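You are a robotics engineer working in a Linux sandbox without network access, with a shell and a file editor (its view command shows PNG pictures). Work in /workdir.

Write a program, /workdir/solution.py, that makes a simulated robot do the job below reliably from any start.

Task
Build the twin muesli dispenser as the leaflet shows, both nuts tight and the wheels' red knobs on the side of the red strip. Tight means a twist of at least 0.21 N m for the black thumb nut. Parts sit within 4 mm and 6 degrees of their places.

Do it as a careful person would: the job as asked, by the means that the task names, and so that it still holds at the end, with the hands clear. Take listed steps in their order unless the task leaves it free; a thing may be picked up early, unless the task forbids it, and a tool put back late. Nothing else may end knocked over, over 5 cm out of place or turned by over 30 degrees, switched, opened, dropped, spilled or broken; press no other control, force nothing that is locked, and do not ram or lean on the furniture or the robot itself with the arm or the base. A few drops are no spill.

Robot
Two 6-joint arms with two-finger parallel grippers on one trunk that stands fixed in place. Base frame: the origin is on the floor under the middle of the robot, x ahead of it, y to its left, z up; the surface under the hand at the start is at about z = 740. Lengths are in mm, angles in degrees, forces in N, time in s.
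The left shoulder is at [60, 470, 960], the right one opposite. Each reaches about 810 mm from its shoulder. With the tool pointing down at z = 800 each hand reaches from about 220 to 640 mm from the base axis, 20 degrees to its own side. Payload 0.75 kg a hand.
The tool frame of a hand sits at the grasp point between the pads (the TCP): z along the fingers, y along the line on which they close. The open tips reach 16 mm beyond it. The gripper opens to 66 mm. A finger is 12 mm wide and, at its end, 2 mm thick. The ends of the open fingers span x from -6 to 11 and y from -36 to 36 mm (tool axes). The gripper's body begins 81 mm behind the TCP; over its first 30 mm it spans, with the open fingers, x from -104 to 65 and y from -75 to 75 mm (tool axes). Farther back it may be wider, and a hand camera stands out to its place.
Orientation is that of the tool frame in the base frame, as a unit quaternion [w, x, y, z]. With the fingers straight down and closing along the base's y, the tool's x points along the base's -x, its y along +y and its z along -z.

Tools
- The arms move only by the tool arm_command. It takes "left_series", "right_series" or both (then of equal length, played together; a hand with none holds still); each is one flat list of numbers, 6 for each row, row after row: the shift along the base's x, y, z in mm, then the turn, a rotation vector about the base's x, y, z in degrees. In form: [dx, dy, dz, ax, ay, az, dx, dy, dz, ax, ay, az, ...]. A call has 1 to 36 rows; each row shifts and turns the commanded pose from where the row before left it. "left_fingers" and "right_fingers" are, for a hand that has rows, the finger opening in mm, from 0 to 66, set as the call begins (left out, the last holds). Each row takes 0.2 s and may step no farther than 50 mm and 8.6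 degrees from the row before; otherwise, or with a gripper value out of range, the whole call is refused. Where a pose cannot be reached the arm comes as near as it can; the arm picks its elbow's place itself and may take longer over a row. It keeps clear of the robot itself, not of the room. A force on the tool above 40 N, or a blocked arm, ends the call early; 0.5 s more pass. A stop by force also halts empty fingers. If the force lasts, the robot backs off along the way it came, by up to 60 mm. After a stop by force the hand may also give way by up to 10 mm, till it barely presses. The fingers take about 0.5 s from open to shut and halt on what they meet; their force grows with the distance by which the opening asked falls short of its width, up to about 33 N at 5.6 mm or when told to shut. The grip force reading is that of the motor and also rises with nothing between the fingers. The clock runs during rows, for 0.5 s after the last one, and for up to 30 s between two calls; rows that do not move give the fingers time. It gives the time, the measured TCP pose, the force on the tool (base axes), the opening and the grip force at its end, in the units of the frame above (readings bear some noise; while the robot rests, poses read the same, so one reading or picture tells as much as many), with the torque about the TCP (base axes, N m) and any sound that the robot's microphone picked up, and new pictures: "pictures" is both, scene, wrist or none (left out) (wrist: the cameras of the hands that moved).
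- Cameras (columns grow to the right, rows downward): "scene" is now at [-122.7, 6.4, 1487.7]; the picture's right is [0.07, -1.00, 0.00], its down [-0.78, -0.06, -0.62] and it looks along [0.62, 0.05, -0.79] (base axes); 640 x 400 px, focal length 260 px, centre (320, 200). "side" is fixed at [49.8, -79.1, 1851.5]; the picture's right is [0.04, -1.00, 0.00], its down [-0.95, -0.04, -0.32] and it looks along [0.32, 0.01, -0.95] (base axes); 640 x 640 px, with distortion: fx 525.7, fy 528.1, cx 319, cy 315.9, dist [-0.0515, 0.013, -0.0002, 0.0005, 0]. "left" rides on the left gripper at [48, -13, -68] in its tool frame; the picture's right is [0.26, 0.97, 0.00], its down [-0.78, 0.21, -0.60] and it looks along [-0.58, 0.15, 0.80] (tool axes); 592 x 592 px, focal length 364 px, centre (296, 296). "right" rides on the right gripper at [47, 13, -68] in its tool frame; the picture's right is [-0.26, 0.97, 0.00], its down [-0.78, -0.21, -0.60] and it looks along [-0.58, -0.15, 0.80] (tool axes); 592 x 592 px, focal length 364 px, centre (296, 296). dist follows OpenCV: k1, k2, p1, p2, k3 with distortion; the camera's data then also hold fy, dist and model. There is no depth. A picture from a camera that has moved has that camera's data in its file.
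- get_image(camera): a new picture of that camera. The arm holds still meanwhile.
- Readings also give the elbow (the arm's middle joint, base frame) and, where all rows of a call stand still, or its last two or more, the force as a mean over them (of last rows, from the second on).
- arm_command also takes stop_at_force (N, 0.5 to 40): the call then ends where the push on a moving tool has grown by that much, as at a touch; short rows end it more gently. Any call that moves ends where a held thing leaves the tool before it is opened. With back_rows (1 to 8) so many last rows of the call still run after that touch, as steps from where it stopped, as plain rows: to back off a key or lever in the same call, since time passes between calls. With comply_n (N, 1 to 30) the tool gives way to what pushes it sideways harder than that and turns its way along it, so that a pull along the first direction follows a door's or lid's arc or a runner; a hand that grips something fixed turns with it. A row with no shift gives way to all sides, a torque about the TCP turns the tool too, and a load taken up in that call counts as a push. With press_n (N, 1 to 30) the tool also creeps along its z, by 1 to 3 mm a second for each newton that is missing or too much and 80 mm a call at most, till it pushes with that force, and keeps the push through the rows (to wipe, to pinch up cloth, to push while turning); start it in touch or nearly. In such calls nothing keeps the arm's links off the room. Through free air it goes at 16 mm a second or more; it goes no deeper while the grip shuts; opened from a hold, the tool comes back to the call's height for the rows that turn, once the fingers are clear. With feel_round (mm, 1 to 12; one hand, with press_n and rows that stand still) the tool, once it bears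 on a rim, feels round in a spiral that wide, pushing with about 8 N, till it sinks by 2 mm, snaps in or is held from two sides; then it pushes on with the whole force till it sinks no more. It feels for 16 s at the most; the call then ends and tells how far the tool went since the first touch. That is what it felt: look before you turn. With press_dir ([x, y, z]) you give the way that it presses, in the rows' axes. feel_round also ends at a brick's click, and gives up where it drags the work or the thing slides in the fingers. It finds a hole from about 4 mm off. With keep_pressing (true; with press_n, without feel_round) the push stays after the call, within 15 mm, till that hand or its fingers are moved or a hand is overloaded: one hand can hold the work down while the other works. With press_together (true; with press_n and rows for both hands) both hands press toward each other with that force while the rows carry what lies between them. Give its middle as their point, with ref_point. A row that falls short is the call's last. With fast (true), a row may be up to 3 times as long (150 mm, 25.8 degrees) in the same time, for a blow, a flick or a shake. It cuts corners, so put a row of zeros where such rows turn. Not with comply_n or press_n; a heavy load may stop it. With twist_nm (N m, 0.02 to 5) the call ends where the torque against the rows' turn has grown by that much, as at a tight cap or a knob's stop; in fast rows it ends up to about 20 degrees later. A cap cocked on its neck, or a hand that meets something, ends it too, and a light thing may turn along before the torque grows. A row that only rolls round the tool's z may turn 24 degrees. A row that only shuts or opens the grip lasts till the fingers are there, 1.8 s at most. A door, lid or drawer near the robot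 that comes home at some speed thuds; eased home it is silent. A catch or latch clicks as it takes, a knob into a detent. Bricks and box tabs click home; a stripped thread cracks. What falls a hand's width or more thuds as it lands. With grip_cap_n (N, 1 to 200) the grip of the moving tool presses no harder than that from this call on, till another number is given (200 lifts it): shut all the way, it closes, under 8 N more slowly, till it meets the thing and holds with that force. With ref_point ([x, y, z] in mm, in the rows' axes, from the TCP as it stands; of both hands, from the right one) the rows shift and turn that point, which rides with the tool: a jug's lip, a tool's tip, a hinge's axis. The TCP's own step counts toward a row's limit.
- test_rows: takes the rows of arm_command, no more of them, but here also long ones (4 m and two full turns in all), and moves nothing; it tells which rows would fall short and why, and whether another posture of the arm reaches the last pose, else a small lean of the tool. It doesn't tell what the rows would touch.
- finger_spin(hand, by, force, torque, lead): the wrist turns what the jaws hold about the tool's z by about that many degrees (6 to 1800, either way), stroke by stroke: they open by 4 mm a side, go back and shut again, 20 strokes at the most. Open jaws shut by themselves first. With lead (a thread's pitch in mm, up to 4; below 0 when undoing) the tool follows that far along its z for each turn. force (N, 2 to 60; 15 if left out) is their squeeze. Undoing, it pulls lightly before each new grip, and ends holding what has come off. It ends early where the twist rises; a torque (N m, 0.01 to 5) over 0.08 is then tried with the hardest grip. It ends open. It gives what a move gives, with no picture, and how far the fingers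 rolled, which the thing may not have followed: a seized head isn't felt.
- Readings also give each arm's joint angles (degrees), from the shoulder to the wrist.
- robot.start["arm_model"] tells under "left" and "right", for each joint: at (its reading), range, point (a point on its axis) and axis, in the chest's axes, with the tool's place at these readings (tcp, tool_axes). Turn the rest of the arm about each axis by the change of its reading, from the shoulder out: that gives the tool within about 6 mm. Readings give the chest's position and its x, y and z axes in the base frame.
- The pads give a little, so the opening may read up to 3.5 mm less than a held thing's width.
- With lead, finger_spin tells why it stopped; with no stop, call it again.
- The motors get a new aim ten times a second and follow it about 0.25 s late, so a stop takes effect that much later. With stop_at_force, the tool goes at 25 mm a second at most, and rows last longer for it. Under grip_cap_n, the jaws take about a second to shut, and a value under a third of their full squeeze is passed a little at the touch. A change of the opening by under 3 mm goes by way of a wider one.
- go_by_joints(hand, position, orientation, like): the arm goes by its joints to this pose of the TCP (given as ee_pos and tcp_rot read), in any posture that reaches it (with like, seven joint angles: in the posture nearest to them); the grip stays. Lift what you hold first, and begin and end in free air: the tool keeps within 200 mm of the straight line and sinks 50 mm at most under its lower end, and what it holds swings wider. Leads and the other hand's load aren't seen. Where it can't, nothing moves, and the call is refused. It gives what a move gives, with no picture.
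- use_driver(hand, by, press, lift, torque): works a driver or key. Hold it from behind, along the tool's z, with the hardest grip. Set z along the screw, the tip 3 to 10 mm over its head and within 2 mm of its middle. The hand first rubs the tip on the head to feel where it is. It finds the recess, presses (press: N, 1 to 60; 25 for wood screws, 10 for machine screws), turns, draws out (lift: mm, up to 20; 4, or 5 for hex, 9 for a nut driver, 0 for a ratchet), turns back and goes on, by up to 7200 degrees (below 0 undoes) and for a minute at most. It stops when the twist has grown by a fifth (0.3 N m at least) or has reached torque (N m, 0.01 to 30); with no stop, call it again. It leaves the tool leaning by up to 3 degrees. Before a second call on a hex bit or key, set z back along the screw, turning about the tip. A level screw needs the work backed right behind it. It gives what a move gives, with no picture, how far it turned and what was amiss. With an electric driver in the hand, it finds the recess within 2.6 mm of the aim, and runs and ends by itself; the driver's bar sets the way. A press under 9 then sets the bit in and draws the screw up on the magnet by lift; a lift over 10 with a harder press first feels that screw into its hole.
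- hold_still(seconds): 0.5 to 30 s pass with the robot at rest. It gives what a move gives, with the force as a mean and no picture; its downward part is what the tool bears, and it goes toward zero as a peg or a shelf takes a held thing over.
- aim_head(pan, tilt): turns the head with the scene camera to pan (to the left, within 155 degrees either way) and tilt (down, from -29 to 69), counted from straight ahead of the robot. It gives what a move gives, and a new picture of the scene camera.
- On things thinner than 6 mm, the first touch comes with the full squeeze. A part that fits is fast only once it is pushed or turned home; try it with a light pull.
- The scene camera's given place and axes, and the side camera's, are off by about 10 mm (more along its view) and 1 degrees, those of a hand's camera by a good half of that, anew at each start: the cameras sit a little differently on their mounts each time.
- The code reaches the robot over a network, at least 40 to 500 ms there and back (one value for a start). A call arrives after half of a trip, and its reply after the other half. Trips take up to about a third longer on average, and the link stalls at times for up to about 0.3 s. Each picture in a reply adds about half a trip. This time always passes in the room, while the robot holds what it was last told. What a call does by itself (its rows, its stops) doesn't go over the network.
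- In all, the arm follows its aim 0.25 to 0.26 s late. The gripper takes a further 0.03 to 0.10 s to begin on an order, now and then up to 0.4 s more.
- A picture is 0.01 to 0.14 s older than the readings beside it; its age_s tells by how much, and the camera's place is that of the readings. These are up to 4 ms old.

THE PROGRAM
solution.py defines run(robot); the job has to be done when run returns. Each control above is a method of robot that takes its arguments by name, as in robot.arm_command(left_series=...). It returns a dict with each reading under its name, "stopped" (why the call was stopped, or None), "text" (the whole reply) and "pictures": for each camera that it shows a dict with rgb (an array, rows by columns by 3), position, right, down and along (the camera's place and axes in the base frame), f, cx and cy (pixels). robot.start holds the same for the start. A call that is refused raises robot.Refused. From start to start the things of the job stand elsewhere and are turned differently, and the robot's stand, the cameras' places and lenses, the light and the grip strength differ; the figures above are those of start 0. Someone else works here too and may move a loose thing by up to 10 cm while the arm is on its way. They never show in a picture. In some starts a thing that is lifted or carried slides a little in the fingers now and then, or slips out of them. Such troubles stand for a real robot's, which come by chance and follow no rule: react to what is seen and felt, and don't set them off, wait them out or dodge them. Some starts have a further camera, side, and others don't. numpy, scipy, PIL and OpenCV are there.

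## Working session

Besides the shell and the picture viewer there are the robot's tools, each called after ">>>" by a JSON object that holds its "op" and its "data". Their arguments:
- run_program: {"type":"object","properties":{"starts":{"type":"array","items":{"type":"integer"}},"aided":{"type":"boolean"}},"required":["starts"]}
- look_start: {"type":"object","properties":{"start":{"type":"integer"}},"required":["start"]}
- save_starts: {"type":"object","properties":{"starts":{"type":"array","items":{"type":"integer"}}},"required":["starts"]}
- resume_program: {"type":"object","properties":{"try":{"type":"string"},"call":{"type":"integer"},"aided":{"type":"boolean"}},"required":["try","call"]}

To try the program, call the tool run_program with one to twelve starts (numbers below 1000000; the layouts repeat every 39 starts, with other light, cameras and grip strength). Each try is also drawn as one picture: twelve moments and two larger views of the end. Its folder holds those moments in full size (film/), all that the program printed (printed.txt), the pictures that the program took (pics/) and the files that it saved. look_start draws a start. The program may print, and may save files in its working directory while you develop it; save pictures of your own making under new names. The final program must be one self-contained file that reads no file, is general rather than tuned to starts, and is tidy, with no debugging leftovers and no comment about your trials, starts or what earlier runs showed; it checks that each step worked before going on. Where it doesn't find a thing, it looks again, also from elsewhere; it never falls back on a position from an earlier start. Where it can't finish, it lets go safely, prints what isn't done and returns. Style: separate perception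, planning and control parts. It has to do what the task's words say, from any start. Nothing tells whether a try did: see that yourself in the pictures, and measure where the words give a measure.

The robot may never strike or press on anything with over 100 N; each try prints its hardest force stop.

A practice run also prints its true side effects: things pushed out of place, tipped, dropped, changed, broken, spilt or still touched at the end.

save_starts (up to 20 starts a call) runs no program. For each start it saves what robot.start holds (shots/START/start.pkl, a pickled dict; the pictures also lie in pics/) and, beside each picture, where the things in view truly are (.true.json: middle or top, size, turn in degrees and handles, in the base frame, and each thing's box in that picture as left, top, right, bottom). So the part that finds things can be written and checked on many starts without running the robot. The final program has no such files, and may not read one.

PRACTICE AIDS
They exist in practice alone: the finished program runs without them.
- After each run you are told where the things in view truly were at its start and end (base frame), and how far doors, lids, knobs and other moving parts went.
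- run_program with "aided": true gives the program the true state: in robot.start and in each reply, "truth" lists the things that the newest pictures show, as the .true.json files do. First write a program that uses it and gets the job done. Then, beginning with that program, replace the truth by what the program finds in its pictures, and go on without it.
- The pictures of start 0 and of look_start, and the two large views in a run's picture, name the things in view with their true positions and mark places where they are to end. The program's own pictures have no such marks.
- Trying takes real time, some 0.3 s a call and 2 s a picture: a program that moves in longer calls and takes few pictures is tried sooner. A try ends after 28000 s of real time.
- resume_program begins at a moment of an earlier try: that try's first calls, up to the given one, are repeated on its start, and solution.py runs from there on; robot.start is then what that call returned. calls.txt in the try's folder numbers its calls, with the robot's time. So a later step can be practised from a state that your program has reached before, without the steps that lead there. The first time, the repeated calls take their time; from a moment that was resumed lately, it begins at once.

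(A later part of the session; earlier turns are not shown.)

```bash
cd /workdir; cat src/45_world.py src/50_grips.py src/55_planner.py
```

```text
# ---------------------------------------------------------------------------
# Perception: what is known of the things, and how pictures change it
# ---------------------------------------------------------------------------

PAD = np.array([4.0, 0.0, 11.0])


class Thing(Node):
    """It is located once it has a believed place, and sure once a hand's camera has seen it there."""

    def __init__(self, belief, kind):
        super().__init__(belief, np.eye(4), np.zeros(6))
        self.kind, self.shape = kind, kind.shape
        self.located = self.sure = False
        self.support = 0.0

    def centre(self):
        return carry(self.placement(), self.shape.middle)

    def held(self):
        return isinstance(self.parent, Hand)


class World:
    def __init__(self, start):
        self.belief = Belief()
        self.hands = [Hand(self.belief, name, start) for name in ("left", "right")]
        self.neck = Node(self.belief, np.eye(4), np.zeros(6))
        self.head = Node(self.belief, np.eye(4), (9, 9, 13, 0.9, 0.9, 0.9), self.neck)
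        self.things = [Thing(self.belief, kind) for kind in KINDS for _ in range(kind.count)]
        self.base = self.all(BASE)[0]

    def all(self, kind):
        return [thing for thing in self.things if thing.kind is kind]

    def load(self, hand):
        return next((thing for thing in self.things if thing.parent is hand), None)

    def unsure(self):
        return [thing for thing in self.things if not thing.sure]

    def read(self, reply):
        for hand in self.hands:
            hand.read(reply)

    def find_fingers(self, hand, picture):
        """Finds where the camera sits on the hand, from the fingers' outlines."""
        expected = hand.seen_from(hand.camera)[0]
        sighting = sight(View(picture), jaws_shape(hand.opening), expected, hand.doubt(hand.camera))
        found = sighting is not None and sighting.support > 0.75
        if found:
            self.belief.correct(hand, hand.camera, sighting)
        return found

    def view(self, picture, camera):
        """The picture without the robot's own arms."""
        view, frame = View(picture), inverse(camera.placement())
        for hand in self.hands:
            if camera is hand.camera:
                view.hide(hand.jaws(), frame @ hand.placement(), 4)
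            else:
                for shape, placement in hand.bodies(hand.joints):
                    view.hide(shape, frame @ placement, 6)
        return view

    def around(self, thing, camera):
        frame = inverse(camera.placement())
        return [(other.shape, frame @ other.placement()) for other in self.things
                if other.located and other is not thing]

    def survey(self, view, camera, accept, fallen):
        survey = Survey(view, camera.placement())
        for thing in self.things:
            if thing.sure:
                survey.explain(thing.shape, thing.placement())
        survey.search([thing.kind for thing in self.unsure()], accept, fallen)

    def nearest(self, things, find):
        """The thing that a find most likely is."""
        def distance(thing):
            return np.linalg.norm((thing.placement() - find.placement)[:3, 3]) if thing.located else 120
        return min((thing for thing in things if thing.kind is find.kind), key=distance)

    def glimpse(self, picture, fallen=False):
        """Locates the unsure things roughly in a picture of the head's camera."""
        self.neck.local = stated_pose(picture)
        unsure = self.unsure()

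        def accept(find):
            thing = self.nearest(unsure, find)
            unsure.remove(thing)
            thing.reset(find.placement, resting_spreads(find, 50, 3))
            seen = thing.seen_from(self.head)[0]
            across = np.eye(3) - np.outer(unit(seen[:3, 3]), unit(seen[:3, 3]))
            self.belief.correct(thing, self.head, Sighting(seen, block_diag(across / 9, np.zeros((3, 3))), np.zeros(6)))
            thing.located, thing.sure = True, find.kind in (LEAFLET, BASE, YOKE)
            return True

        self.survey(self.view(picture, self.head), self.head, accept, fallen)

    def look(self, hand, picture, focus=(), fallen=False):
        """Measures the things in focus and a few landmarks in a hand's picture. Gives the things seen."""
        hand.forget()
        camera, view, seen = hand.camera, self.view(picture, hand.camera), set()
        landmarks = [thing for thing in self.things if thing.sure and not thing.held() and thing.kind is not LEAFLET]
        edges = {thing: len(Outline(view, thing.shape, thing.seen_from(camera)[0], gap=5.0)) for thing in landmarks}
        load = self.load(hand)
        if load and self.measure_load(view, camera, load):
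            seen.add(load)
        for thing in sorted(landmarks, key=lambda thing: -edges[thing]):
            if thing.parent is not None and thing not in focus and len(seen) >= 4:
                continue
            sighting = self.sight(view, camera, thing) if edges[thing] >= 12 else None
            if sighting is None:
                continue
            if sighting.support > 0.5 and sighting.surprise < 30:
                self.belief.correct(thing, camera, sighting)
                seen.add(thing)
            elif thing.parent is None and thing is not self.base and sighting.support < 0.35 and sighting.edges > 30:
                thing.sure = False
        if self.unsure():
            self.survey(view, camera, lambda find: self.confirm(view, camera, find, seen), fallen)
        return seen

    def sight(self, view, camera, thing, extra=0.0):
        behind = MAT if thing.parent is None else UNKNOWN
        return sight(view, thing.shape, thing.seen_from(camera)[0], thing.doubt(camera) + extra,
                     self.around(thing, camera), behind)

    def measure_load(self, view, camera, load):
        """Measures a held thing, with more doubt if it seems to have slid in the fingers."""
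        load.loosen((0.1, 0.05, 0.1, 0.1, 0.2, 0.1), pose(PAD))
        sighting = self.sight(view, camera, load)
        if sighting is None or sighting.support < max(0.6, 0.9 * load.support) or sighting.surprise > 16:
            covariance = self.belief.covariance.copy()
            load.loosen((3.0, 0.7, 3.0, 2.0, 7.0, 2.0), pose(PAD))
            wider = self.sight(view, camera, load)
            if wider is not None and wider.support > (0 if sighting is None else sighting.support + 0.02):
                sighting = wider
            else:
                self.belief.covariance = covariance
        if sighting is None or sighting.support < 0.45:
            return False
        self.belief.correct(load, camera, sighting)
        load.support = sighting.support
        return True

    def confirm(self, view, camera, find, seen):
        """Takes a find for an unsure thing if its edges are in the picture, too."""
        frame = inverse(camera.placement())
        others = [(thing.shape, frame @ thing.placement()) for thing in self.things if thing.sure]
        spreads = both(frame[:3, :3]) * np.maximum(resting_spreads(find, 4, 5), (0, 0, 1.0, 0.5, 0.5, 0))
        period = find.kind.yaw_period(find.placement)
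        starts = [frame @ find.placement @ spun(2, yaw) for yaw in (np.arange(0, period, 15) if period in (90, 180)
                                                                    and find.kind is not YOKE else [0])]
        sightings = [sight(view, find.kind.shape, start, spreads @ spreads.T, others, MAT, 2) for start in starts]
        best = max(filter(None, sightings), key=lambda sighting: sighting.support, default=None)
        if best is None or best.support < 0.6 or best.edges < 30 or find.quality < 1.8:
            return False
        whole = view.project(carry(best.placement, find.kind.shape.skin))
        if view.shows(whole).mean() < (0.3 if find.kind.count == 1 else 0.7):
            return False
        thing = self.nearest(self.unsure(), find)
        measured = camera.placement() @ best.placement
        yaw = turn_vector(measured[:3, :3] @ find.placement[:3, :3].T)[2]
        find.placement = pose((*measured[:2, 3], find.placement[2, 3]), about(2, yaw) @ find.placement[:3, :3])
        thing.reset(find.placement, resting_spreads(find, 20, 10))
        self.belief.correct(thing, camera, best)
        thing.located = thing.sure = True
        seen.add(thing)
        return True


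def resting_spreads(find, shift, yaw):
    """The doubt about a thing that rests on the table."""
    return np.array([shift, shift, 0.15, 0.1, 0.1, yaw if find.kind.yaw_period(find.placement) else 0])


# ---------------------------------------------------------------------------
# Planning: the leaflet's steps, and the ways to hold each part
# ---------------------------------------------------------------------------

DOWN = np.diag([-1.0, 1.0, -1.0])
TILTS = (0, 10, 20, 30, 35, 40, 45, 50, 60, -10, -20, -30, -40, -50)


@dataclass(eq=False)
class Step:
    """A step of the leaflet: a kind of part, and its places on the base."""
    kind: Kind
    support: Kind
    offsets: tuple
    height: float
    entry: float
    play: float
    guides: list


STEPS = [
    Step(CUP, BASE, pair(50), 13.8, 5.1, 1.5, [(0, 0, 0)]),
    Step(PILLAR, BASE, pair(135), 13.8, 108.2, 0.5, [(0, 0, 0), (0, 0, 40)]),
    Step(YOKE, BASE, (0,), 93.8, 28.2, 0.7, [(-135, 0, 0), (135, 0, 0)]),
    Step(NUT, BASE, pair(135), 103.8, 18.2, 0.3, [(0, 0, 0), (0, 0, 15)]),
    Step(CHAMBER, YOKE, pair(50), 91.5, 12.3, 1.3, [(-17, -17, 0), (17, 17, 0)]),
    Step(WHEEL, CHAMBER, pair(50), 131.3, 55.2, 1.5, [(0, -26, 0), (0, 26, 0)]),
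    Step(HOPPER, CHAMBER, pair(50), 157.4, 8.1, 1.3, [(-23, -23, 0), (23, 23, 0)]),
    Step(LID, HOPPER, pair(50), 257.3, 8.1, 3.0, [(0, 0, 0)]),
]


@dataclass(eq=False)
class Goal:
    """Where a part is to go: a pose on its support, or on the table if it has none."""
    local: np.ndarray
    turns: list
    step: Step = None
    support: Thing = None

    def placement(self):
        return self.local if self.support is None else self.support.placement() @ self.local

    def entry(self):
        """The height above the goal at which the part first meets what guides it."""
        return self.step.entry if self.step else 0.0


@dataclass(eq=False)
class Grip:
    """The tool's pose in a part's frame, the part's width there and the opening that passes over it."""
    tool: np.ndarray
    width: float
    opening: float
    cost: float
    drop: float = 0.0


def grips(point, yaws, width, opening, cost=0.0, best_tilt=10, drop=0.0, frame=np.eye(4)):
    """Grips from above with the pads at this point, tilted about the line on which they close."""
    return [Grip(frame @ pose(point, about(2, yaw) @ about(1, -tilt) @ DOWN) @ pose(-PAD), width, opening,
                 cost + ((tilt - best_tilt) / (40 if tilt > best_tilt else 25)) ** 2, drop)
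            for yaw in yaws for tilt in TILTS]


GRIPS = {
    CUP: grips((0, 0, 28), [0], 52.5, 66),
    PILLAR: grips((0, 0, 64), [0], 23.6, 44),
    YOKE: [grip for x in (0, -20, 20) for grip in grips((x, 0, 8.5), [0], 57.6, 66, abs(x) / 10)]
    + grips((0, 0, 8.5), [90], 62.6, 66, 8),
    NUT: grips((0, 0, 11.5), [0], 29.4, 48, best_tilt=0),
    CHAMBER: grips((0, 0, 58), [90], 55.8, 66) + grips((-16, 0, 58), [0], 55.8, 66, 2.5),
    WHEEL: [grip for roll in range(0, 60, 15) for drop in (0, 15)
            for grip in grips((0, -46, 0), pair(90), 29.0, 46, drop / 5, drop=drop, frame=spun(1, roll))],
    HOPPER: [grip for angle in range(0, 90, 15)
             for grip in grips((0, 39.5, 97), (0, 180), 3.0, 26, frame=spun(2, angle))],
    LID: grips((0, 0, 22), [0], 20.8, 42),
}


# ---------------------------------------------------------------------------
# Planning: free postures and routes
# ---------------------------------------------------------------------------

def trunk_shape():
    shape = Shape()
    shape.block((-100, 170), pair(620), (700, 836), BLACK)
    for side in pair(470):
        shape.drum((100, 70), (836, 900), BLACK, frame=pose((60, side, 0)), outline=False)
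    return shape.finish()


TRUNK = trunk_shape()


def gap_between(one, other, limit):
    """Roughly the distance between two bodies, each a shape and a pose; the limit if it is more."""
    apart = np.linalg.norm(carry(one[1], one[0].middle) - carry(other[1], other[0].middle))
    if apart < one[0].radius + other[0].radius + limit:
        for (shape, placement), (solid, frame) in (one, other), (other, one):
            points = carry(inverse(frame) @ placement, shape.skin)
            points = points[np.all((points > solid.low - limit) & (points < solid.high + limit), 1)]
            if len(points):
                limit = min(limit, solid.clearance(points).min())
    return limit


def height_of(body):
    return carry(body[1], body[0].hull)[:, 2].min() - TABLE


def backed(tools, distance):
    return tools @ pose((0, 0, -distance))


def lifted(frames, height):
    return pose(height * UP) @ frames


def strain(hand, tools):
    """The cost of the posture at each tool pose; infinite where it is out of reach."""
    joints = hand.joints_for(tools)
    room = hand.linkage.room(joints)
    tilt = np.degrees(np.arccos(np.clip(-tools[..., 2, 2], -1, 1)))
    cost = (np.maximum(25 - room, 0) / 14) ** 2 + (tilt / 35) ** 2 + (joints[..., 5] / 200) ** 2
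    return np.where(room > 0, cost + (joints[..., 3] / 90) ** 2, np.inf)


def arm_gap(hand, joints, opening, obstacles, limit, load=None):
    """How near an arm in this posture, or its load, comes to the obstacles, the table or the trunk."""
    jaws, gripper, forearm, _ = hand.bodies(joints, opening)
    bodies = [jaws, gripper, forearm] + ([(load.shape, jaws[1] @ load.local)] if load else [])
    limit = min(limit, height_of(jaws) + 12, *map(height_of, bodies[1:]))
    for body, obstacle in itertools.product(bodies, obstacles + [(TRUNK, np.eye(4))]):
        if limit > 0:
            limit = gap_between(body, obstacle, limit)
    return limit


HOVER, LIFT, ABOVE = 55.0, 30.0, 18.0


class Site:
    """The ways to hold a part at one place, where it may have any of some poses."""

    def __init__(self, hands, shape, grips, poses, obstacles, entry=0.0):
        self.hands, self.shape, self.grips, self.obstacles = hands, shape, grips, obstacles
        self.poses = np.array([lifted(poses, grip.drop if entry else 0) for grip in grips])
        held = np.array([grip.tool for grip in grips])[:, None]
        tools, top = self.poses @ held, lifted(poses @ held, max(entry + ABOVE, LIFT))
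        self.stations = np.stack([tools, backed(tools, HOVER / 2), backed(tools, HOVER), top], 2)
        self.strains = {hand: strain(hand, self.stations).max(-1) for hand in hands}
        self.known = {}

    def best(self, hand, g):
        """The cost and the index of the best pose for a hand with grip g; tight places cost more."""
        if (hand, g) not in self.known:
            best, strains = (np.inf, -1), self.strains[hand][g]
            for index in np.argsort(strains):
                if strains[index] < best[0]:
                    best = min(best, (strains[index] + self.tightness(hand, g, index), index))
            self.known[hand, g] = best
        return self.known[hand, g]

    def tightness(self, hand, g, index):
        opening, tools, gap = self.grips[g].opening, self.stations[g, index], 12.0
        jaws, gripper = (hand.jaws(opening), tools[0]), (hand.gripper, tools[0])
        part = self.shape, self.poses[g, index]
        if height_of(jaws) < 1 or gap_between(jaws, part, 1) < 1 or gap_between(gripper, part, 4) < 4:
            return np.inf
        for tool in tools:
            gap = arm_gap(hand, hand.joints_for(tool), opening, self.obstacles, gap)
            if gap < 2:
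                return np.inf
        return ((12 - gap) / 6) ** 2


@dataclass
class Transfer:
    """A hand, a grip, and which of the part's poses it takes at either site."""
    cost: float
    hand: Hand
    grip: Grip
    twin: int
    turn: int


def transfer(source, target, limit=np.inf):
    """The best way from one site to another with one grip, for less than the limit; None if there is none."""
    own, best = np.array([grip.cost for grip in source.grips]), None
    options = [(bound, hand, g) for hand in source.hands
               for g, bound in enumerate(own + source.strains[hand].min(1) + target.strains[hand].min(1))]
    for bound, hand, g in sorted(options, key=lambda option: option[0]):
        if bound >= limit:
            break
        picking, index = source.best(hand, g)
        if picking < limit and (cost := own[g] + picking + target.best(hand, g)[0]) < limit:
            limit = cost
            best = Transfer(cost, hand, source.grips[g], index, target.best(hand, g)[1])
    return best


class Planner:
    def __init__(self, world):
        self.world = world
        self.random = np.random.default_rng(0)

    def obstacles(self, ignored=None):
        return [(thing.shape, thing.placement()) for thing in self.world.things
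                if thing.located and not thing.held() and thing is not ignored]

    def standing(self, thing, placement=None):
        """The site of a part where it is, or at another pose."""
        poses = (thing.placement() if placement is None else placement) @ np.array(thing.kind.twins())
        return Site(self.world.hands, thing.shape, GRIPS[thing.kind], poses, self.obstacles(thing))

    def destination(self, thing, goal):
        poses = goal.placement() @ np.array(goal.turns)
        return Site(self.world.hands, thing.shape, GRIPS[thing.kind], poses, self.obstacles(thing), goal.entry())

    def free_spots(self, thing):
        """Places on the table, amid the things, where this one could stand clear of the others."""
        hull = ConvexHull([other.placement()[:2, 3] for other in self.world.things if other.located]).equations
        spots = np.array([(x, y, TABLE) for x in range(250, 600, 25) for y in range(-500, 501, 25)])
        spots = spots[(spots[:, :2] @ hull[:, :2].T + hull[:, 2]).max(1) < 10]
        for shape, placement in self.obstacles(thing):
            footprint = ConvexHull(carry(placement, shape.hull)[:, :2]).equations
            needed = np.ptp(thing.shape.hull, axis=0)[:2].min() / 2 + 28
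            spots = spots[(spots[:, :2] @ footprint[:, :2].T + footprint[:, 2]).max(1) > needed]
        return spots

    def relay(self, thing, source, target, limit=40.0):
        """A goal on the table by way of which a part gets from one site to another, or None."""
        def shoulder_near(point):
            return min((hand.linkage.shoulder for hand in self.world.hands), key=lambda s: np.linalg.norm(s - point))

        if not all(transfer(site, site) for site in (source, target)):
            return None
        shoulders = [shoulder_near(site.poses[0, 0, :3, 3]) for site in (source, target)]
        spots = sorted(self.free_spots(thing), key=lambda spot: np.linalg.norm(spot - thing.centre()) + sum(
            max(np.linalg.norm(spot - shoulder) - 500, 0) ** 2 / 10 for shoulder in shoulders))
        rest, best = thing.kind.rests[0], None
        for spot in spots[:3] + spots[3:80:8]:
            for yaw in np.arange(0, thing.kind.yaw_period(rest) or 1, 30):
                placement = pose(spot, about(2, yaw)) @ rest
                if min(gap_between((thing.shape, placement), other, 20) for other in source.obstacles) < 20:
                    continue
                stop = self.standing(thing, placement)
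                first = transfer(source, stop, limit)
                onward = first and transfer(stop, target, limit - first.cost)
                if onward:
                    best, limit = Goal(placement, thing.kind.twins()), first.cost + onward.cost - 0.5
        return best

    def viewpoint(self, hand, spot, tried=()):
        """The cost and posture of a look at a spot from a direction other than those tried, and the direction."""
        ray = hand.camera.local[:3, :3] @ unit((0, -0.3, 1))
        tools = np.array([pose(spot, about(2, yaw) @ about(1, -tilt) @ DOWN) @ pose(-hand.camera.local[:3, 3] - far * ray)
                          for yaw in range(0, 360, 20) for tilt in range(-40, 21, 10) for far in (280, 340)])
        rays, postures = tools[:, :3, :3] @ ray, hand.joints_for(tools)
        costs = 0.5 * strain(hand, tools) + 8 * np.maximum(rays[:, 2] + 0.9, 0)
        costs += np.linalg.norm(postures - hand.joints, axis=1) / 150
        for direction in tried:
            costs += 20 * np.maximum(rays @ direction - 0.8, 0)
        obstacles = self.obstacles()
        for index in np.argsort(costs)[:np.isfinite(costs).sum()]:
            if arm_gap(hand, postures[index], 66, obstacles, 35, self.world.load(hand)) >= 35:
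                return costs[index], postures[index], rays[index]
        return np.inf, None, None

    def route(self, hand, end, opening):
        """Postures that lead clear of everything from the present one to the end; None if none are found."""
        start, load, obstacles = hand.joints, self.world.load(hand), self.obstacles()

        def gap(joints, limit):
            return arm_gap(hand, joints, opening, obstacles, limit, load)

        ends = [(hand.tool(joints)[:3, 3], gap(joints, 22) - 3) for joints in (start, end)]

        def free(path):
            for a, b in zip(path, path[1:]):
                count = math.ceil(np.abs((b - a) * (10, 10, 9, 4, 4, 3)).sum() / 22)
                for joints in self.random.permutation(np.linspace(a, b, count + 1)[1:]):
                    place = hand.tool(joints)[:3, 3]
                    needed = min(22, *(near + 0.15 * np.linalg.norm(place - point) for point, near in ends))
                    if hand.linkage.room(joints) < -8 or gap(joints, 22) < needed:
                        return False
            return True

        def raised_by(joints, angle):
            return np.clip(joints + angle * np.array([0, -1, 0.2, 0, 0.8, 0]), hand.linkage.LOWEST, hand.linkage.HIGHEST)

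        if free([start, end]):
            return [end]
        angles = sorted(itertools.product((0, 5, 10, 16, 24, 34), repeat=2), key=lambda both_ends: max(both_ends) * 3 + sum(both_ends))
        for first, last in angles[1:]:
            path = [start, raised_by(start, first), raised_by(end, last), end]
            if free(path):
                return path[1:]
        for _ in range(150):
            vias = [raised_by(joints + self.random.normal(0, (7, 5, 12, 12, 12, 15)), self.random.uniform(0, 35))
                    for joints in (start, end)]
            if free([start, *vias, end]):
                return [*vias, end]
        return None
```

```bash
cd /workdir; cat src/60_arm.py src/70_job.py; cat dev/hooks.py dev/mk.sh
```

```text
# ---------------------------------------------------------------------------
# Control: driving the soft joints onto their aims
# ---------------------------------------------------------------------------

class Setback(Exception):
    """Something did not go as planned."""


class Servo:
    """Learns how far each joint rests from its command: by a sag, and by friction against its last motion."""

    SAG = np.array([0.0, 0.20, 0.12, 0.15, 0.17, 0.0])
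    FRICTION = np.array([0.12, 0.12, 0.43, 0.22, 0.25, 0.22])
    LOADED_FRICTION = np.array([0.0, 0.12, 0.0, 0.0, 0.12, 0.0])

    def __init__(self, linkage):
        self.linkage = linkage
        self.learned = np.zeros((6, 2))
        self.covariance = np.tile(np.diag([0.15, 0.07]) ** 2, (6, 1, 1))

    def lag(self, joints, ways):
        loads = self.linkage.loads(joints)
        friction = np.maximum(self.FRICTION + self.LOADED_FRICTION * np.abs(loads) + self.learned[:, 1], 0.02)
        return self.SAG * loads + self.learned[:, 0] - ways * friction

    def commands(self, start, postures):
        """The joint commands that lead through the postures, and the way that each joint moves last."""
        commands, ways, reached = [], np.zeros(6), start
        for joints in postures:
            moving = np.abs(joints - reached) > 0.015
            ways, reached = np.where(moving, np.sign(joints - reached), ways), np.where(moving, joints, reached)
            commands.append(joints - self.lag(joints, ways))
        return commands, ways

    def loosen(self, sag, friction=0.0):
        self.covariance += np.diag([sag, friction]) ** 2

    def learn(self, start, aim, reached, ways, noise):
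        travel = math.sqrt(np.linalg.norm(aim - start))
        self.loosen(0.015 + 0.014 * travel, 0.005 + 0.003 * travel)
        for k in np.nonzero(ways)[0]:
            slopes = np.array([1.0, -ways[k]])
            shared = self.covariance[k] @ slopes
            gain = shared / (slopes @ shared + noise ** 2)
            self.learned[k] += gain * np.clip(reached[k] - aim[k], -0.6, 0.6)
            self.covariance[k] -= np.outer(gain, shared)


class Arm:
    """Moves one hand. Its aims are true poses, as the world's belief has them."""

    def __init__(self, robot, world, hand):
        self.robot, self.world, self.hand, self.linkage = robot, world, hand, hand.linkage
        self.servo = Servo(hand.linkage)
        self.command, self.exact = None, False
        self.picture = None

    def call(self, control, **arguments):
        """Uses one of the robot's controls and takes in its readings."""
        try:
            reply = getattr(self.robot, control)(**arguments)
        except self.robot.Refused as refusal:
            raise Setback(f"the robot refused a call ({refusal})") from None
        self.world.read(reply)
        self.picture = (reply.get("pictures") or {}).get(self.hand.name)
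        return reply

    def assume_command(self):
        """After a motion of the robot's own, the command is only known to lie near the readings."""
        self.command = self.linkage.tool(self.hand.joints - self.servo.lag(self.hand.joints, 0))
        self.exact = False
        self.servo.loosen(0.2)

    def synchronise(self):
        """In free air, sets the command anew by an absolute move to where the hand is."""
        if not self.exact:
            self.assume_command()
            quaternion = np.roll(Rotation.from_matrix(self.command[:3, :3]).as_quat(), 1)
            like = np.insert(self.hand.joints * self.linkage.senses, 2, 0.0)
            self.call("go_by_joints", hand=self.hand.name, position=self.command[:3, 3].tolist(),
                      orientation=quaternion.tolist(), like=like.tolist())
            self.exact = True

    def play(self, commands, opening=None, picture=False, **options):
        """Sends joint commands, one for each row. Gives the last reply."""
        name = self.hand.name
        if opening is not None:
            options[f"{name}_fingers"] = opening
        for first in range(0, len(commands), 36):
            poses = [self.command] + [self.linkage.tool(joints) for joints in commands[first:first + 36]]
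            rows = np.concatenate([step_between(a, b) for a, b in zip(poses, poses[1:])])
            pictures = "wrist" if picture and first + 36 >= len(commands) else "none"
            reply = self.call("arm_command", **{f"{name}_series": rows.tolist()}, pictures=pictures, **options)
            self.command = poses[-1]
            if reply["stopped"]:
                self.assume_command()
                break
        return reply

    def paced(self, waypoints, pace):
        """Postures along the waypoints, so many mm a row at most, easing in and out."""
        path = [self.hand.joints]
        for joints in waypoints:
            path += list(np.linspace(path[-1], joints, math.ceil(np.abs(joints - path[-1]).max() / 3) + 2)[1:])
        tools = [self.linkage.tool(joints) for joints in path]
        steps = np.array([step_between(a, b) for a, b in zip(tools, tools[1:])])
        turning = np.maximum(np.linalg.norm(steps[:, 3:], axis=1), np.abs(np.diff(path, axis=0)).max(1))
        rows = np.maximum(np.linalg.norm(steps[:, :3], axis=1) / pace, turning / min(7.0, pace / 3))
        marks = np.r_[0, np.cumsum(rows + 1e-9)]
        for count in itertools.count(1):
            speeds = np.minimum(np.minimum(np.arange(1, count + 1), np.arange(count, 0, -1)) * max(0.34, 5 / pace), 1)
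            if speeds.sum() >= marks[-1]:
                reached = np.cumsum(speeds) / speeds.sum() * marks[-1]
                return list(np.transpose([np.interp(reached, marks, column) for column in np.transpose(path)]))

    def follow(self, waypoints, pace, opening=None, picture=False, free=True):
        """Moves through postures. In free air it learns from where it ends, and leaves the joints at ease."""
        start, aim = self.hand.joints, waypoints[-1]
        commands, ways = self.servo.commands(start, self.paced(waypoints, pace))
        reply = self.play(commands + commands[-1:] * 2 + [aim - self.servo.lag(aim, 0)], opening, picture)
        if reply["stopped"]:
            raise Setback(f"the {self.hand.name} arm was stopped ({reply['stopped']})")
        if free:
            if np.linalg.norm(step_between(self.hand.tool(aim), self.hand.placement())[:3]) > 15:
                self.assume_command()
                raise Setback(f"the {self.hand.name} arm fell short of its aim")
            self.servo.learn(start, aim, self.hand.joints, ways, 0.025 if picture else 0.05)

    def line(self, tool, pace, opening=None, picture=False, free=True):
        """Moves the tool straight to a pose."""
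        here = self.hand.placement()
        step = step_between(here, tool)
        shares = np.linspace(0, 1, math.ceil(np.linalg.norm(step) / 8) + 2)[1:]
        waypoints = [self.hand.joints_for(nudged(here, share * step)) for share in shares]
        if min(map(self.linkage.room, waypoints)) < min(-7, self.linkage.room(self.hand.joints) - 1):
            raise Setback(f"the {self.hand.name} arm cannot reach its aim")
        self.follow(waypoints, pace, opening, picture, free)

    def set_fingers(self, opening, picture=False):
        """Opens or shuts the fingers while the joints are at ease."""
        self.play([self.hand.joints - self.servo.lag(self.hand.joints, 0)] * 4, opening, picture)

    def look(self, *focus, fallen=False):
        """Measures things in the newest picture of this hand. Gives those seen."""
        if self.picture is None:
            self.set_fingers(None, picture=True)
        picture, self.picture = self.picture, None
        return self.world.look(self.hand, picture, focus, fallen)


# ---------------------------------------------------------------------------
# The job
# ---------------------------------------------------------------------------

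def misfit(step, placement, goal):
    """How far sideways a part's guiding points are from their places at the goal."""
    return np.linalg.norm((carry(placement, step.guides) - carry(goal, step.guides))[:, :2], axis=1).max()


class Job:
    def __init__(self, robot):
        self.robot = robot
        self.world = World(robot.start)
        self.planner = Planner(self.world)
        self.arms = {hand: Arm(robot, self.world, hand) for hand in self.world.hands}
        self.fitted = {}

    def run(self):
        for hand in self.world.hands:
            self.world.find_fingers(hand, self.robot.start["pictures"][hand.name])
        self.survey()
        for step in STEPS:
            for offset in step.offsets:
                self.install(step, offset)
        for arm in self.arms.values():
            self.park(arm)

    # Moving about

    def travel(self, arm, joints, opening=None, picture=False):
        hand = arm.hand
        route = self.planner.route(hand, joints, hand.opening if opening is None else max(opening, hand.opening))
        if route is None:
            raise Setback(f"there is no free way for the {hand.name} arm")
        arm.synchronise()
        arm.follow(route, 30 if self.world.load(hand) else 40, opening, picture)

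    def park(self, arm):
        joints = arm.linkage.joints(pose(arm.linkage.shoulder * (0, 1.06, 0) + (330, 0, 1080), DOWN))
        if np.abs(joints - arm.hand.joints).max() > 4:
            self.travel(arm, joints)

    def engage(self, hand):
        """The arm of this hand, with the other one out of its way."""
        for other, arm in self.arms.items():
            if other is not hand:
                self.park(arm)
        return self.arms[hand]

    # Finding the parts

    def glimpse(self):
        for arm in self.arms.values():
            self.park(arm)
        reply = self.robot.aim_head(pan=0, tilt=48)
        self.world.read(reply)
        self.world.glimpse(reply["pictures"]["scene"])

    def inspect(self, spot, tried, hands=None):
        """Looks at a spot with a hand's camera, from a direction not yet tried."""
        options = [(*self.planner.viewpoint(hand, spot, tried), hand) for hand in hands or self.world.hands]
        cost, joints, direction, hand = min(options, key=lambda option: option[0])
        if joints is not None:
            tried.append(direction)
            arm = self.engage(hand)
            self.travel(arm, joints, picture=True)
            arm.look()

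    def survey(self):
        self.glimpse()
        tried = {thing: [] for thing in self.world.things}
        for hand in self.world.hands:
            towards = unit((hand.linkage.shoulder - self.world.base.centre()) * (1, 1, 0))
            self.inspect(self.world.base.placement()[:3, 3] + 60 * towards, [], [hand])
        for _ in range(20):
            pending = [thing for thing in self.world.unsure() if thing.located and len(tried[thing]) < 3]
            if not pending:
                break
            thing = min(pending, key=lambda thing: thing.centre()[1])
            self.inspect(thing.centre(), tried[thing])

    # Fitting a part

    def goal(self, step, offset):
        support = self.world.base
        local = pose((offset, 0, step.height))
        if step.support is not BASE:
            key = min((key for key in self.fitted if key[0].kind is step.support), key=lambda key: abs(key[1] - offset))
            support, local = self.fitted[key], pose((offset - key[1], 0, step.height - key[0].height))
        turns = [spun(1, angle) for angle in range(0, 360, 15)] if step.kind is WHEEL else step.kind.twins()
        return Goal(local, turns, step, support)

    def part_for(self, step, offset):
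        """Of the loose parts of the step's kind, the one that lies farthest towards this side of the base."""
        loose = [thing for thing in self.world.all(step.kind) if thing.located and thing not in self.fitted.values()]
        if not loose:
            raise Setback(f"no {step.kind.name} is in sight")
        return max(loose, key=lambda thing: offset * carry(inverse(self.world.base.placement()), thing.centre())[0])

    def install(self, step, offset):
        goal = self.goal(step, offset)
        thing = self.part_for(step, offset)
        source, target = self.planner.standing(thing), self.planner.destination(thing, goal)
        plan = transfer(source, target)
        if plan is None or plan.cost > 14:
            stop = self.planner.relay(thing, source, target, 40 if plan is None else plan.cost)
            if stop:
                self.bring(thing, stop)
        self.bring(thing, goal)
        self.fitted[step, offset] = thing

    def bring(self, thing, goal):
        arm, plan = self.approach(thing, goal)
        self.pick(arm, thing, plan.grip)
        self.place(arm, thing, plan, goal)

    def approach(self, thing, goal):
        """Goes to hover over a part, and plans anew if it is not where it was thought to be."""
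        for _ in range(4):
            plan = transfer(self.planner.standing(thing), self.planner.destination(thing, goal))
            if plan is None:
                raise Setback(f"there is no way to take the {thing.kind.name} to its place")
            thing.local = thing.local @ thing.kind.twins()[plan.twin]
            arm, tool = self.engage(plan.hand), thing.placement() @ plan.grip.tool
            self.travel(arm, arm.hand.joints_for(backed(tool, HOVER)), plan.grip.opening, picture=True)
            if thing not in arm.look(thing):
                raise Setback(f"the {thing.kind.name} is not where it was")
            change = step_between(tool, thing.placement() @ plan.grip.tool)
            if np.linalg.norm(change[:3]) < 8 and np.linalg.norm(change[3:]) < 6:
                return arm, plan
        raise Setback(f"the {thing.kind.name} does not stay in its place")

    def pick(self, arm, thing, grip):
        hand = arm.hand
        for distance in HOVER / 2, 0, 0, 0:
            arm.line(backed(thing.placement() @ grip.tool, distance), 8, picture=True)
            arm.look(thing)
            error = carry(thing.placement() @ grip.tool, PAD) - carry(hand.placement(), PAD)
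            if np.linalg.norm(error) < 1.0:
                break
        arm.set_fingers(0)
        if abs(hand.opening - grip.width + 1.5) > 4:
            raise Setback(f"the fingers did not close on the {thing.kind.name}")
        thing.attach(hand)
        thing.loosen((0.7, 0.7, 0.7, 1.5, 2.0, 1.5), pose(PAD))
        thing.support = 0.0
        arm.servo.loosen(0.1)
        arm.line(lifted(hand.placement(), LIFT), 8, picture=True)
        if thing not in arm.look():
            raise Setback(f"the {thing.kind.name} is not seen in the hand")

    def place(self, arm, thing, plan, goal):
        def target():
            return goal.placement() @ goal.turns[plan.turn]

        def aim(height):
            return lifted(target(), height) @ inverse(thing.local)

        def height():
            return thing.placement()[2, 3] - target()[2, 3]

        def go(level, pace, free=True, shift=np.zeros(3)):
            arm.line(shifted(aim(level), shift), pace, picture=True, free=free)
            arm.look(goal.support, self.world.base)

        step, entry = goal.step, goal.entry()
        self.travel(arm, arm.hand.joints_for(aim(entry + ABOVE)), picture=True)
        arm.look(goal.support, self.world.base)
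        if step is None:
            go(5, 6)
            go(-1.5, 3, free=False)
        else:
            for attempt in range(6):
                shift = about(2, 135 * attempt) @ (0.7 * min(attempt, 1), 0, 0)
                go(entry + 8, 6)
                for gap in 4.0, 3.5, 3.0, 2.5, 2.0:
                    go(entry + gap, 3, shift=shift)
                    if misfit(step, thing.placement(), shifted(target(), shift)) < 0.25 + 0.2 * step.play:
                        break
                if thing.kind is NUT:
                    self.screw(arm, thing, aim, height, entry)
                    break
                end = plan.grip.drop or -2.0
                go(max(entry - 7, end), 2.5, free=False, shift=shift)
                if height() < entry - 3:
                    if entry - 7 > end:
                        go(end, 6, free=False)
                    if height() < max(end, 0) + 1.5:
                        break
            else:
                raise Setback(f"the {thing.kind.name} does not go in")
        arm.set_fingers(plan.grip.opening)
        thing.attach(self.world.base if step else None)
        if step and thing.kind is not WHEEL:
            thing.local = thing.local @ inverse(goal.turns[plan.turn])
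        thing.loosen((0.7, 0.7, 1.0 + plan.grip.drop, 1, 1, 1))
        arm.servo.loosen(0.1)
        arm.line(backed(arm.hand.placement(), HOVER), 10, picture=True)
        seen = arm.look(thing)

    def screw(self, arm, thing, aim, height, entry):
        arm.line(aim(entry - 4), 2, picture=True, free=False)
        arm.look(self.world.base)
        thing.attach(self.world.base)
        for _ in range(5):
            reply = arm.call("finger_spin", hand=arm.hand.name, by=1440, lead=1.25, torque=0.3)
            arm.assume_command()
            thing.loosen((1, 1, 4, 2, 2, 0))
            arm.look(thing)
            if height() < 1.0:
                break
        thing.attach(arm.hand)


def run(robot):
    Job(robot).run()


# ===== development hooks =====
import pickle, time, traceback, builtins, os, re
np.set_printoptions(linewidth=200, suppress=True, precision=1)
_F = None
_S = dict(t=0, n=0, truth=[], k=0)
def log(*a):
    builtins.print('[%d %.0fs]' % (_S['n'], _S['t']), *a, file=_F, flush=True)
def print(*a):
    log('PRINT', *a); builtins.print(*a)
_NAMES = {'dispenser base': BASE, 'wooden yoke': YOKE, 'portion cup': CUP, 'black pillar': PILLAR, 'wheel chamber': CHAMBER, 'paddle wheel': WHEEL, 'clear hopper': HOPPER, 'hopper lid': LID, 'black thumb nut': NUT}
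class Proxy:
    def __init__(s, robot): s._r = robot; s.start = robot.start; s.Refused = robot.Refused
    def __getattr__(s, name):
        f = getattr(s._r, name)
        def g(**kw):
            _S['n'] += 1
            try: r = f(**kw)
            except Exception as e:
                log('REFUSED', name, e); raise
            _S['t'] = r.get('time', _S['t']); _S['r'] = r
            if r.get('pictures') and 'truth' in r: _S['truth'] = r['truth']
            extra = [l for l in r['text'].split('\n') if not re.match(r'(left_|right_|time:|chest|head pan|truth)', l) and l.strip()]
            if extra or r.get('stopped'): log('TEXT', name, {k: v for k, v in kw.items() if 'series' not in k} if name != 'arm_command' else '', ' / '.join(extra)[:600], '| stopped:', r.get('stopped'))
            return r
        return g
def _overlay(W, hand, picture, things, name):
    view = W.view(picture, hand.camera); im = picture['rgb'][..., ::-1].copy()
    for t in things:
        T = t.seen_from(hand.camera)[0]; o = Outline(view, t.shape, T, W.around(t, hand.camera))
        if len(o) < 3: continue
        o.search(T, 3); w = o.misfit(T, 1.2)[1] / o.weights
        for p, k in zip(view.project(carry(T, o.points)), w): cv2.circle(im, tuple(np.rint(p * 4).astype(int)), 3, (0, 255, 0) if k > .3 else (0, 0, 255), -1, cv2.LINE_AA, 2)
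    cv2.imwrite(name, im, [cv2.IMWRITE_JPEG_QUALITY, 88])
_correct = Belief.correct
def correct(self, node, camera, s):
    if isinstance(node, Thing) and s.edges: _S.setdefault('c', []).append('%s%s %.2f/%d/%.0f' % ('*' if node.held() else '', node.kind.name[:3], s.support, s.edges, s.surprise))
    return _correct(self, node, camera, s)
Belief.correct = correct
_look = World.look
def look(self, hand, picture, *a, **kw):
    _S['c'] = []; t0 = time.process_time(); seen = _look(self, hand, picture, *a, **kw); load = self.load(hand); txt = ''
    if load:
        g = _S.get('goal')
        if g is not None and np.linalg.norm((g() - load.placement())[:2, 3]) < 15: txt += ' off%s' % step_between(g(), load.placement())
        if _S.get('grip') is not None: txt += ' inhand%s' % step_between(pose(PAD), load.local @ _S['grip'].tool @ pose(PAD))
        c = [t for t in _S['truth'] if _NAMES.get(t['name']) is load.kind]
        if c:
            t = min(c, key=lambda t: np.linalg.norm(t['centre'] - load.centre())); txt += ' true dz %.0f tilt %s' % (t['centre'][2] - load.centre()[2], t['tilt'])
    elif _S.get('thing') is not None and _S.get('grip') is not None and _S['thing'].parent is None:
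        txt += ' togo%s' % step_between(hand.placement() @ pose(PAD), _S['thing'].placement() @ _S['grip'].tool @ pose(PAD))
    log(' look', hand.name[0], ' '.join(_S['c']), txt, 'F%s' % np.array(_S['r'][hand.name + '_wrist_force']).round(), 'op', hand.opening, 'unsure %s' % [t.kind.name for t in self.unsure()] if self.unsure() else '', '%.1fs' % (time.process_time() - t0))
    _overlay(self, hand, picture, set(seen) | ({load} if load else set()) | {t for t in (a[0] if a else ()) if t is not None}, 'o%03d.jpg' % _S['n'])
    return seen
World.look = look
_pick = Job.pick
def pick(self, arm, thing, grip):
    _S.update(thing=thing, grip=grip, goal=None); T = grip.tool
    log('PICK', thing.kind.name, arm.hand.name, thing.centre(), 'tilt %.0f' % ((180 - lean(T)) * (1 if T[2, 0] < 0 else -1)), 'drop', grip.drop, 'q', arm.hand.joints)
    return _pick(self, arm, thing, grip)
Job.pick = pick
_place = Job.place
def place(self, arm, thing, plan, goal):
    _S.update(goal=lambda: goal.placement() @ goal.turns[plan.turn]); log('PLACE', thing.kind.name, goal.placement()[:3, 3], 'table' if goal.step is None else '', 'cost %.1f' % plan.cost)
    r = _place(self, arm, thing, plan, goal)
    log('PLACED', thing.kind.name, step_between(goal.placement(), thing.placement())); _S.update(thing=None, goal=None)
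    return r
Job.place = place
_learn = Servo.learn
_SERVO = []
def learn(self, start, aim, reached, ways, noise):
    _SERVO.append((_S['n'], self.linkage.senses[0], start, aim, reached, ways, self.learned.copy())); return _learn(self, start, aim, reached, ways, noise)
Servo.learn = learn
_run = run
def run(robot):
    global _F
    _F = open('log.txt', 'w'); t0 = time.time()
    try: _run(Proxy(robot))
    except Exception as e:
        log('EXC', traceback.format_exc()); builtins.print('EXC', repr(e))
    pickle.dump(_SERVO, open('servo.pkl', 'wb'))
    builtins.print('calls', _S['n'], 'sim %.0f real %.0f cpu %.0f' % (_S['t'], time.time() - t0, time.process_time()))
#!/bin/bash
# builds solution.py with development hooks (extra files given as arguments are appended)
cd /workdir && python dev/build.py && cat dev/lib.py dev/hooks.py "$@" > solution.py && python -c "import solution"
```

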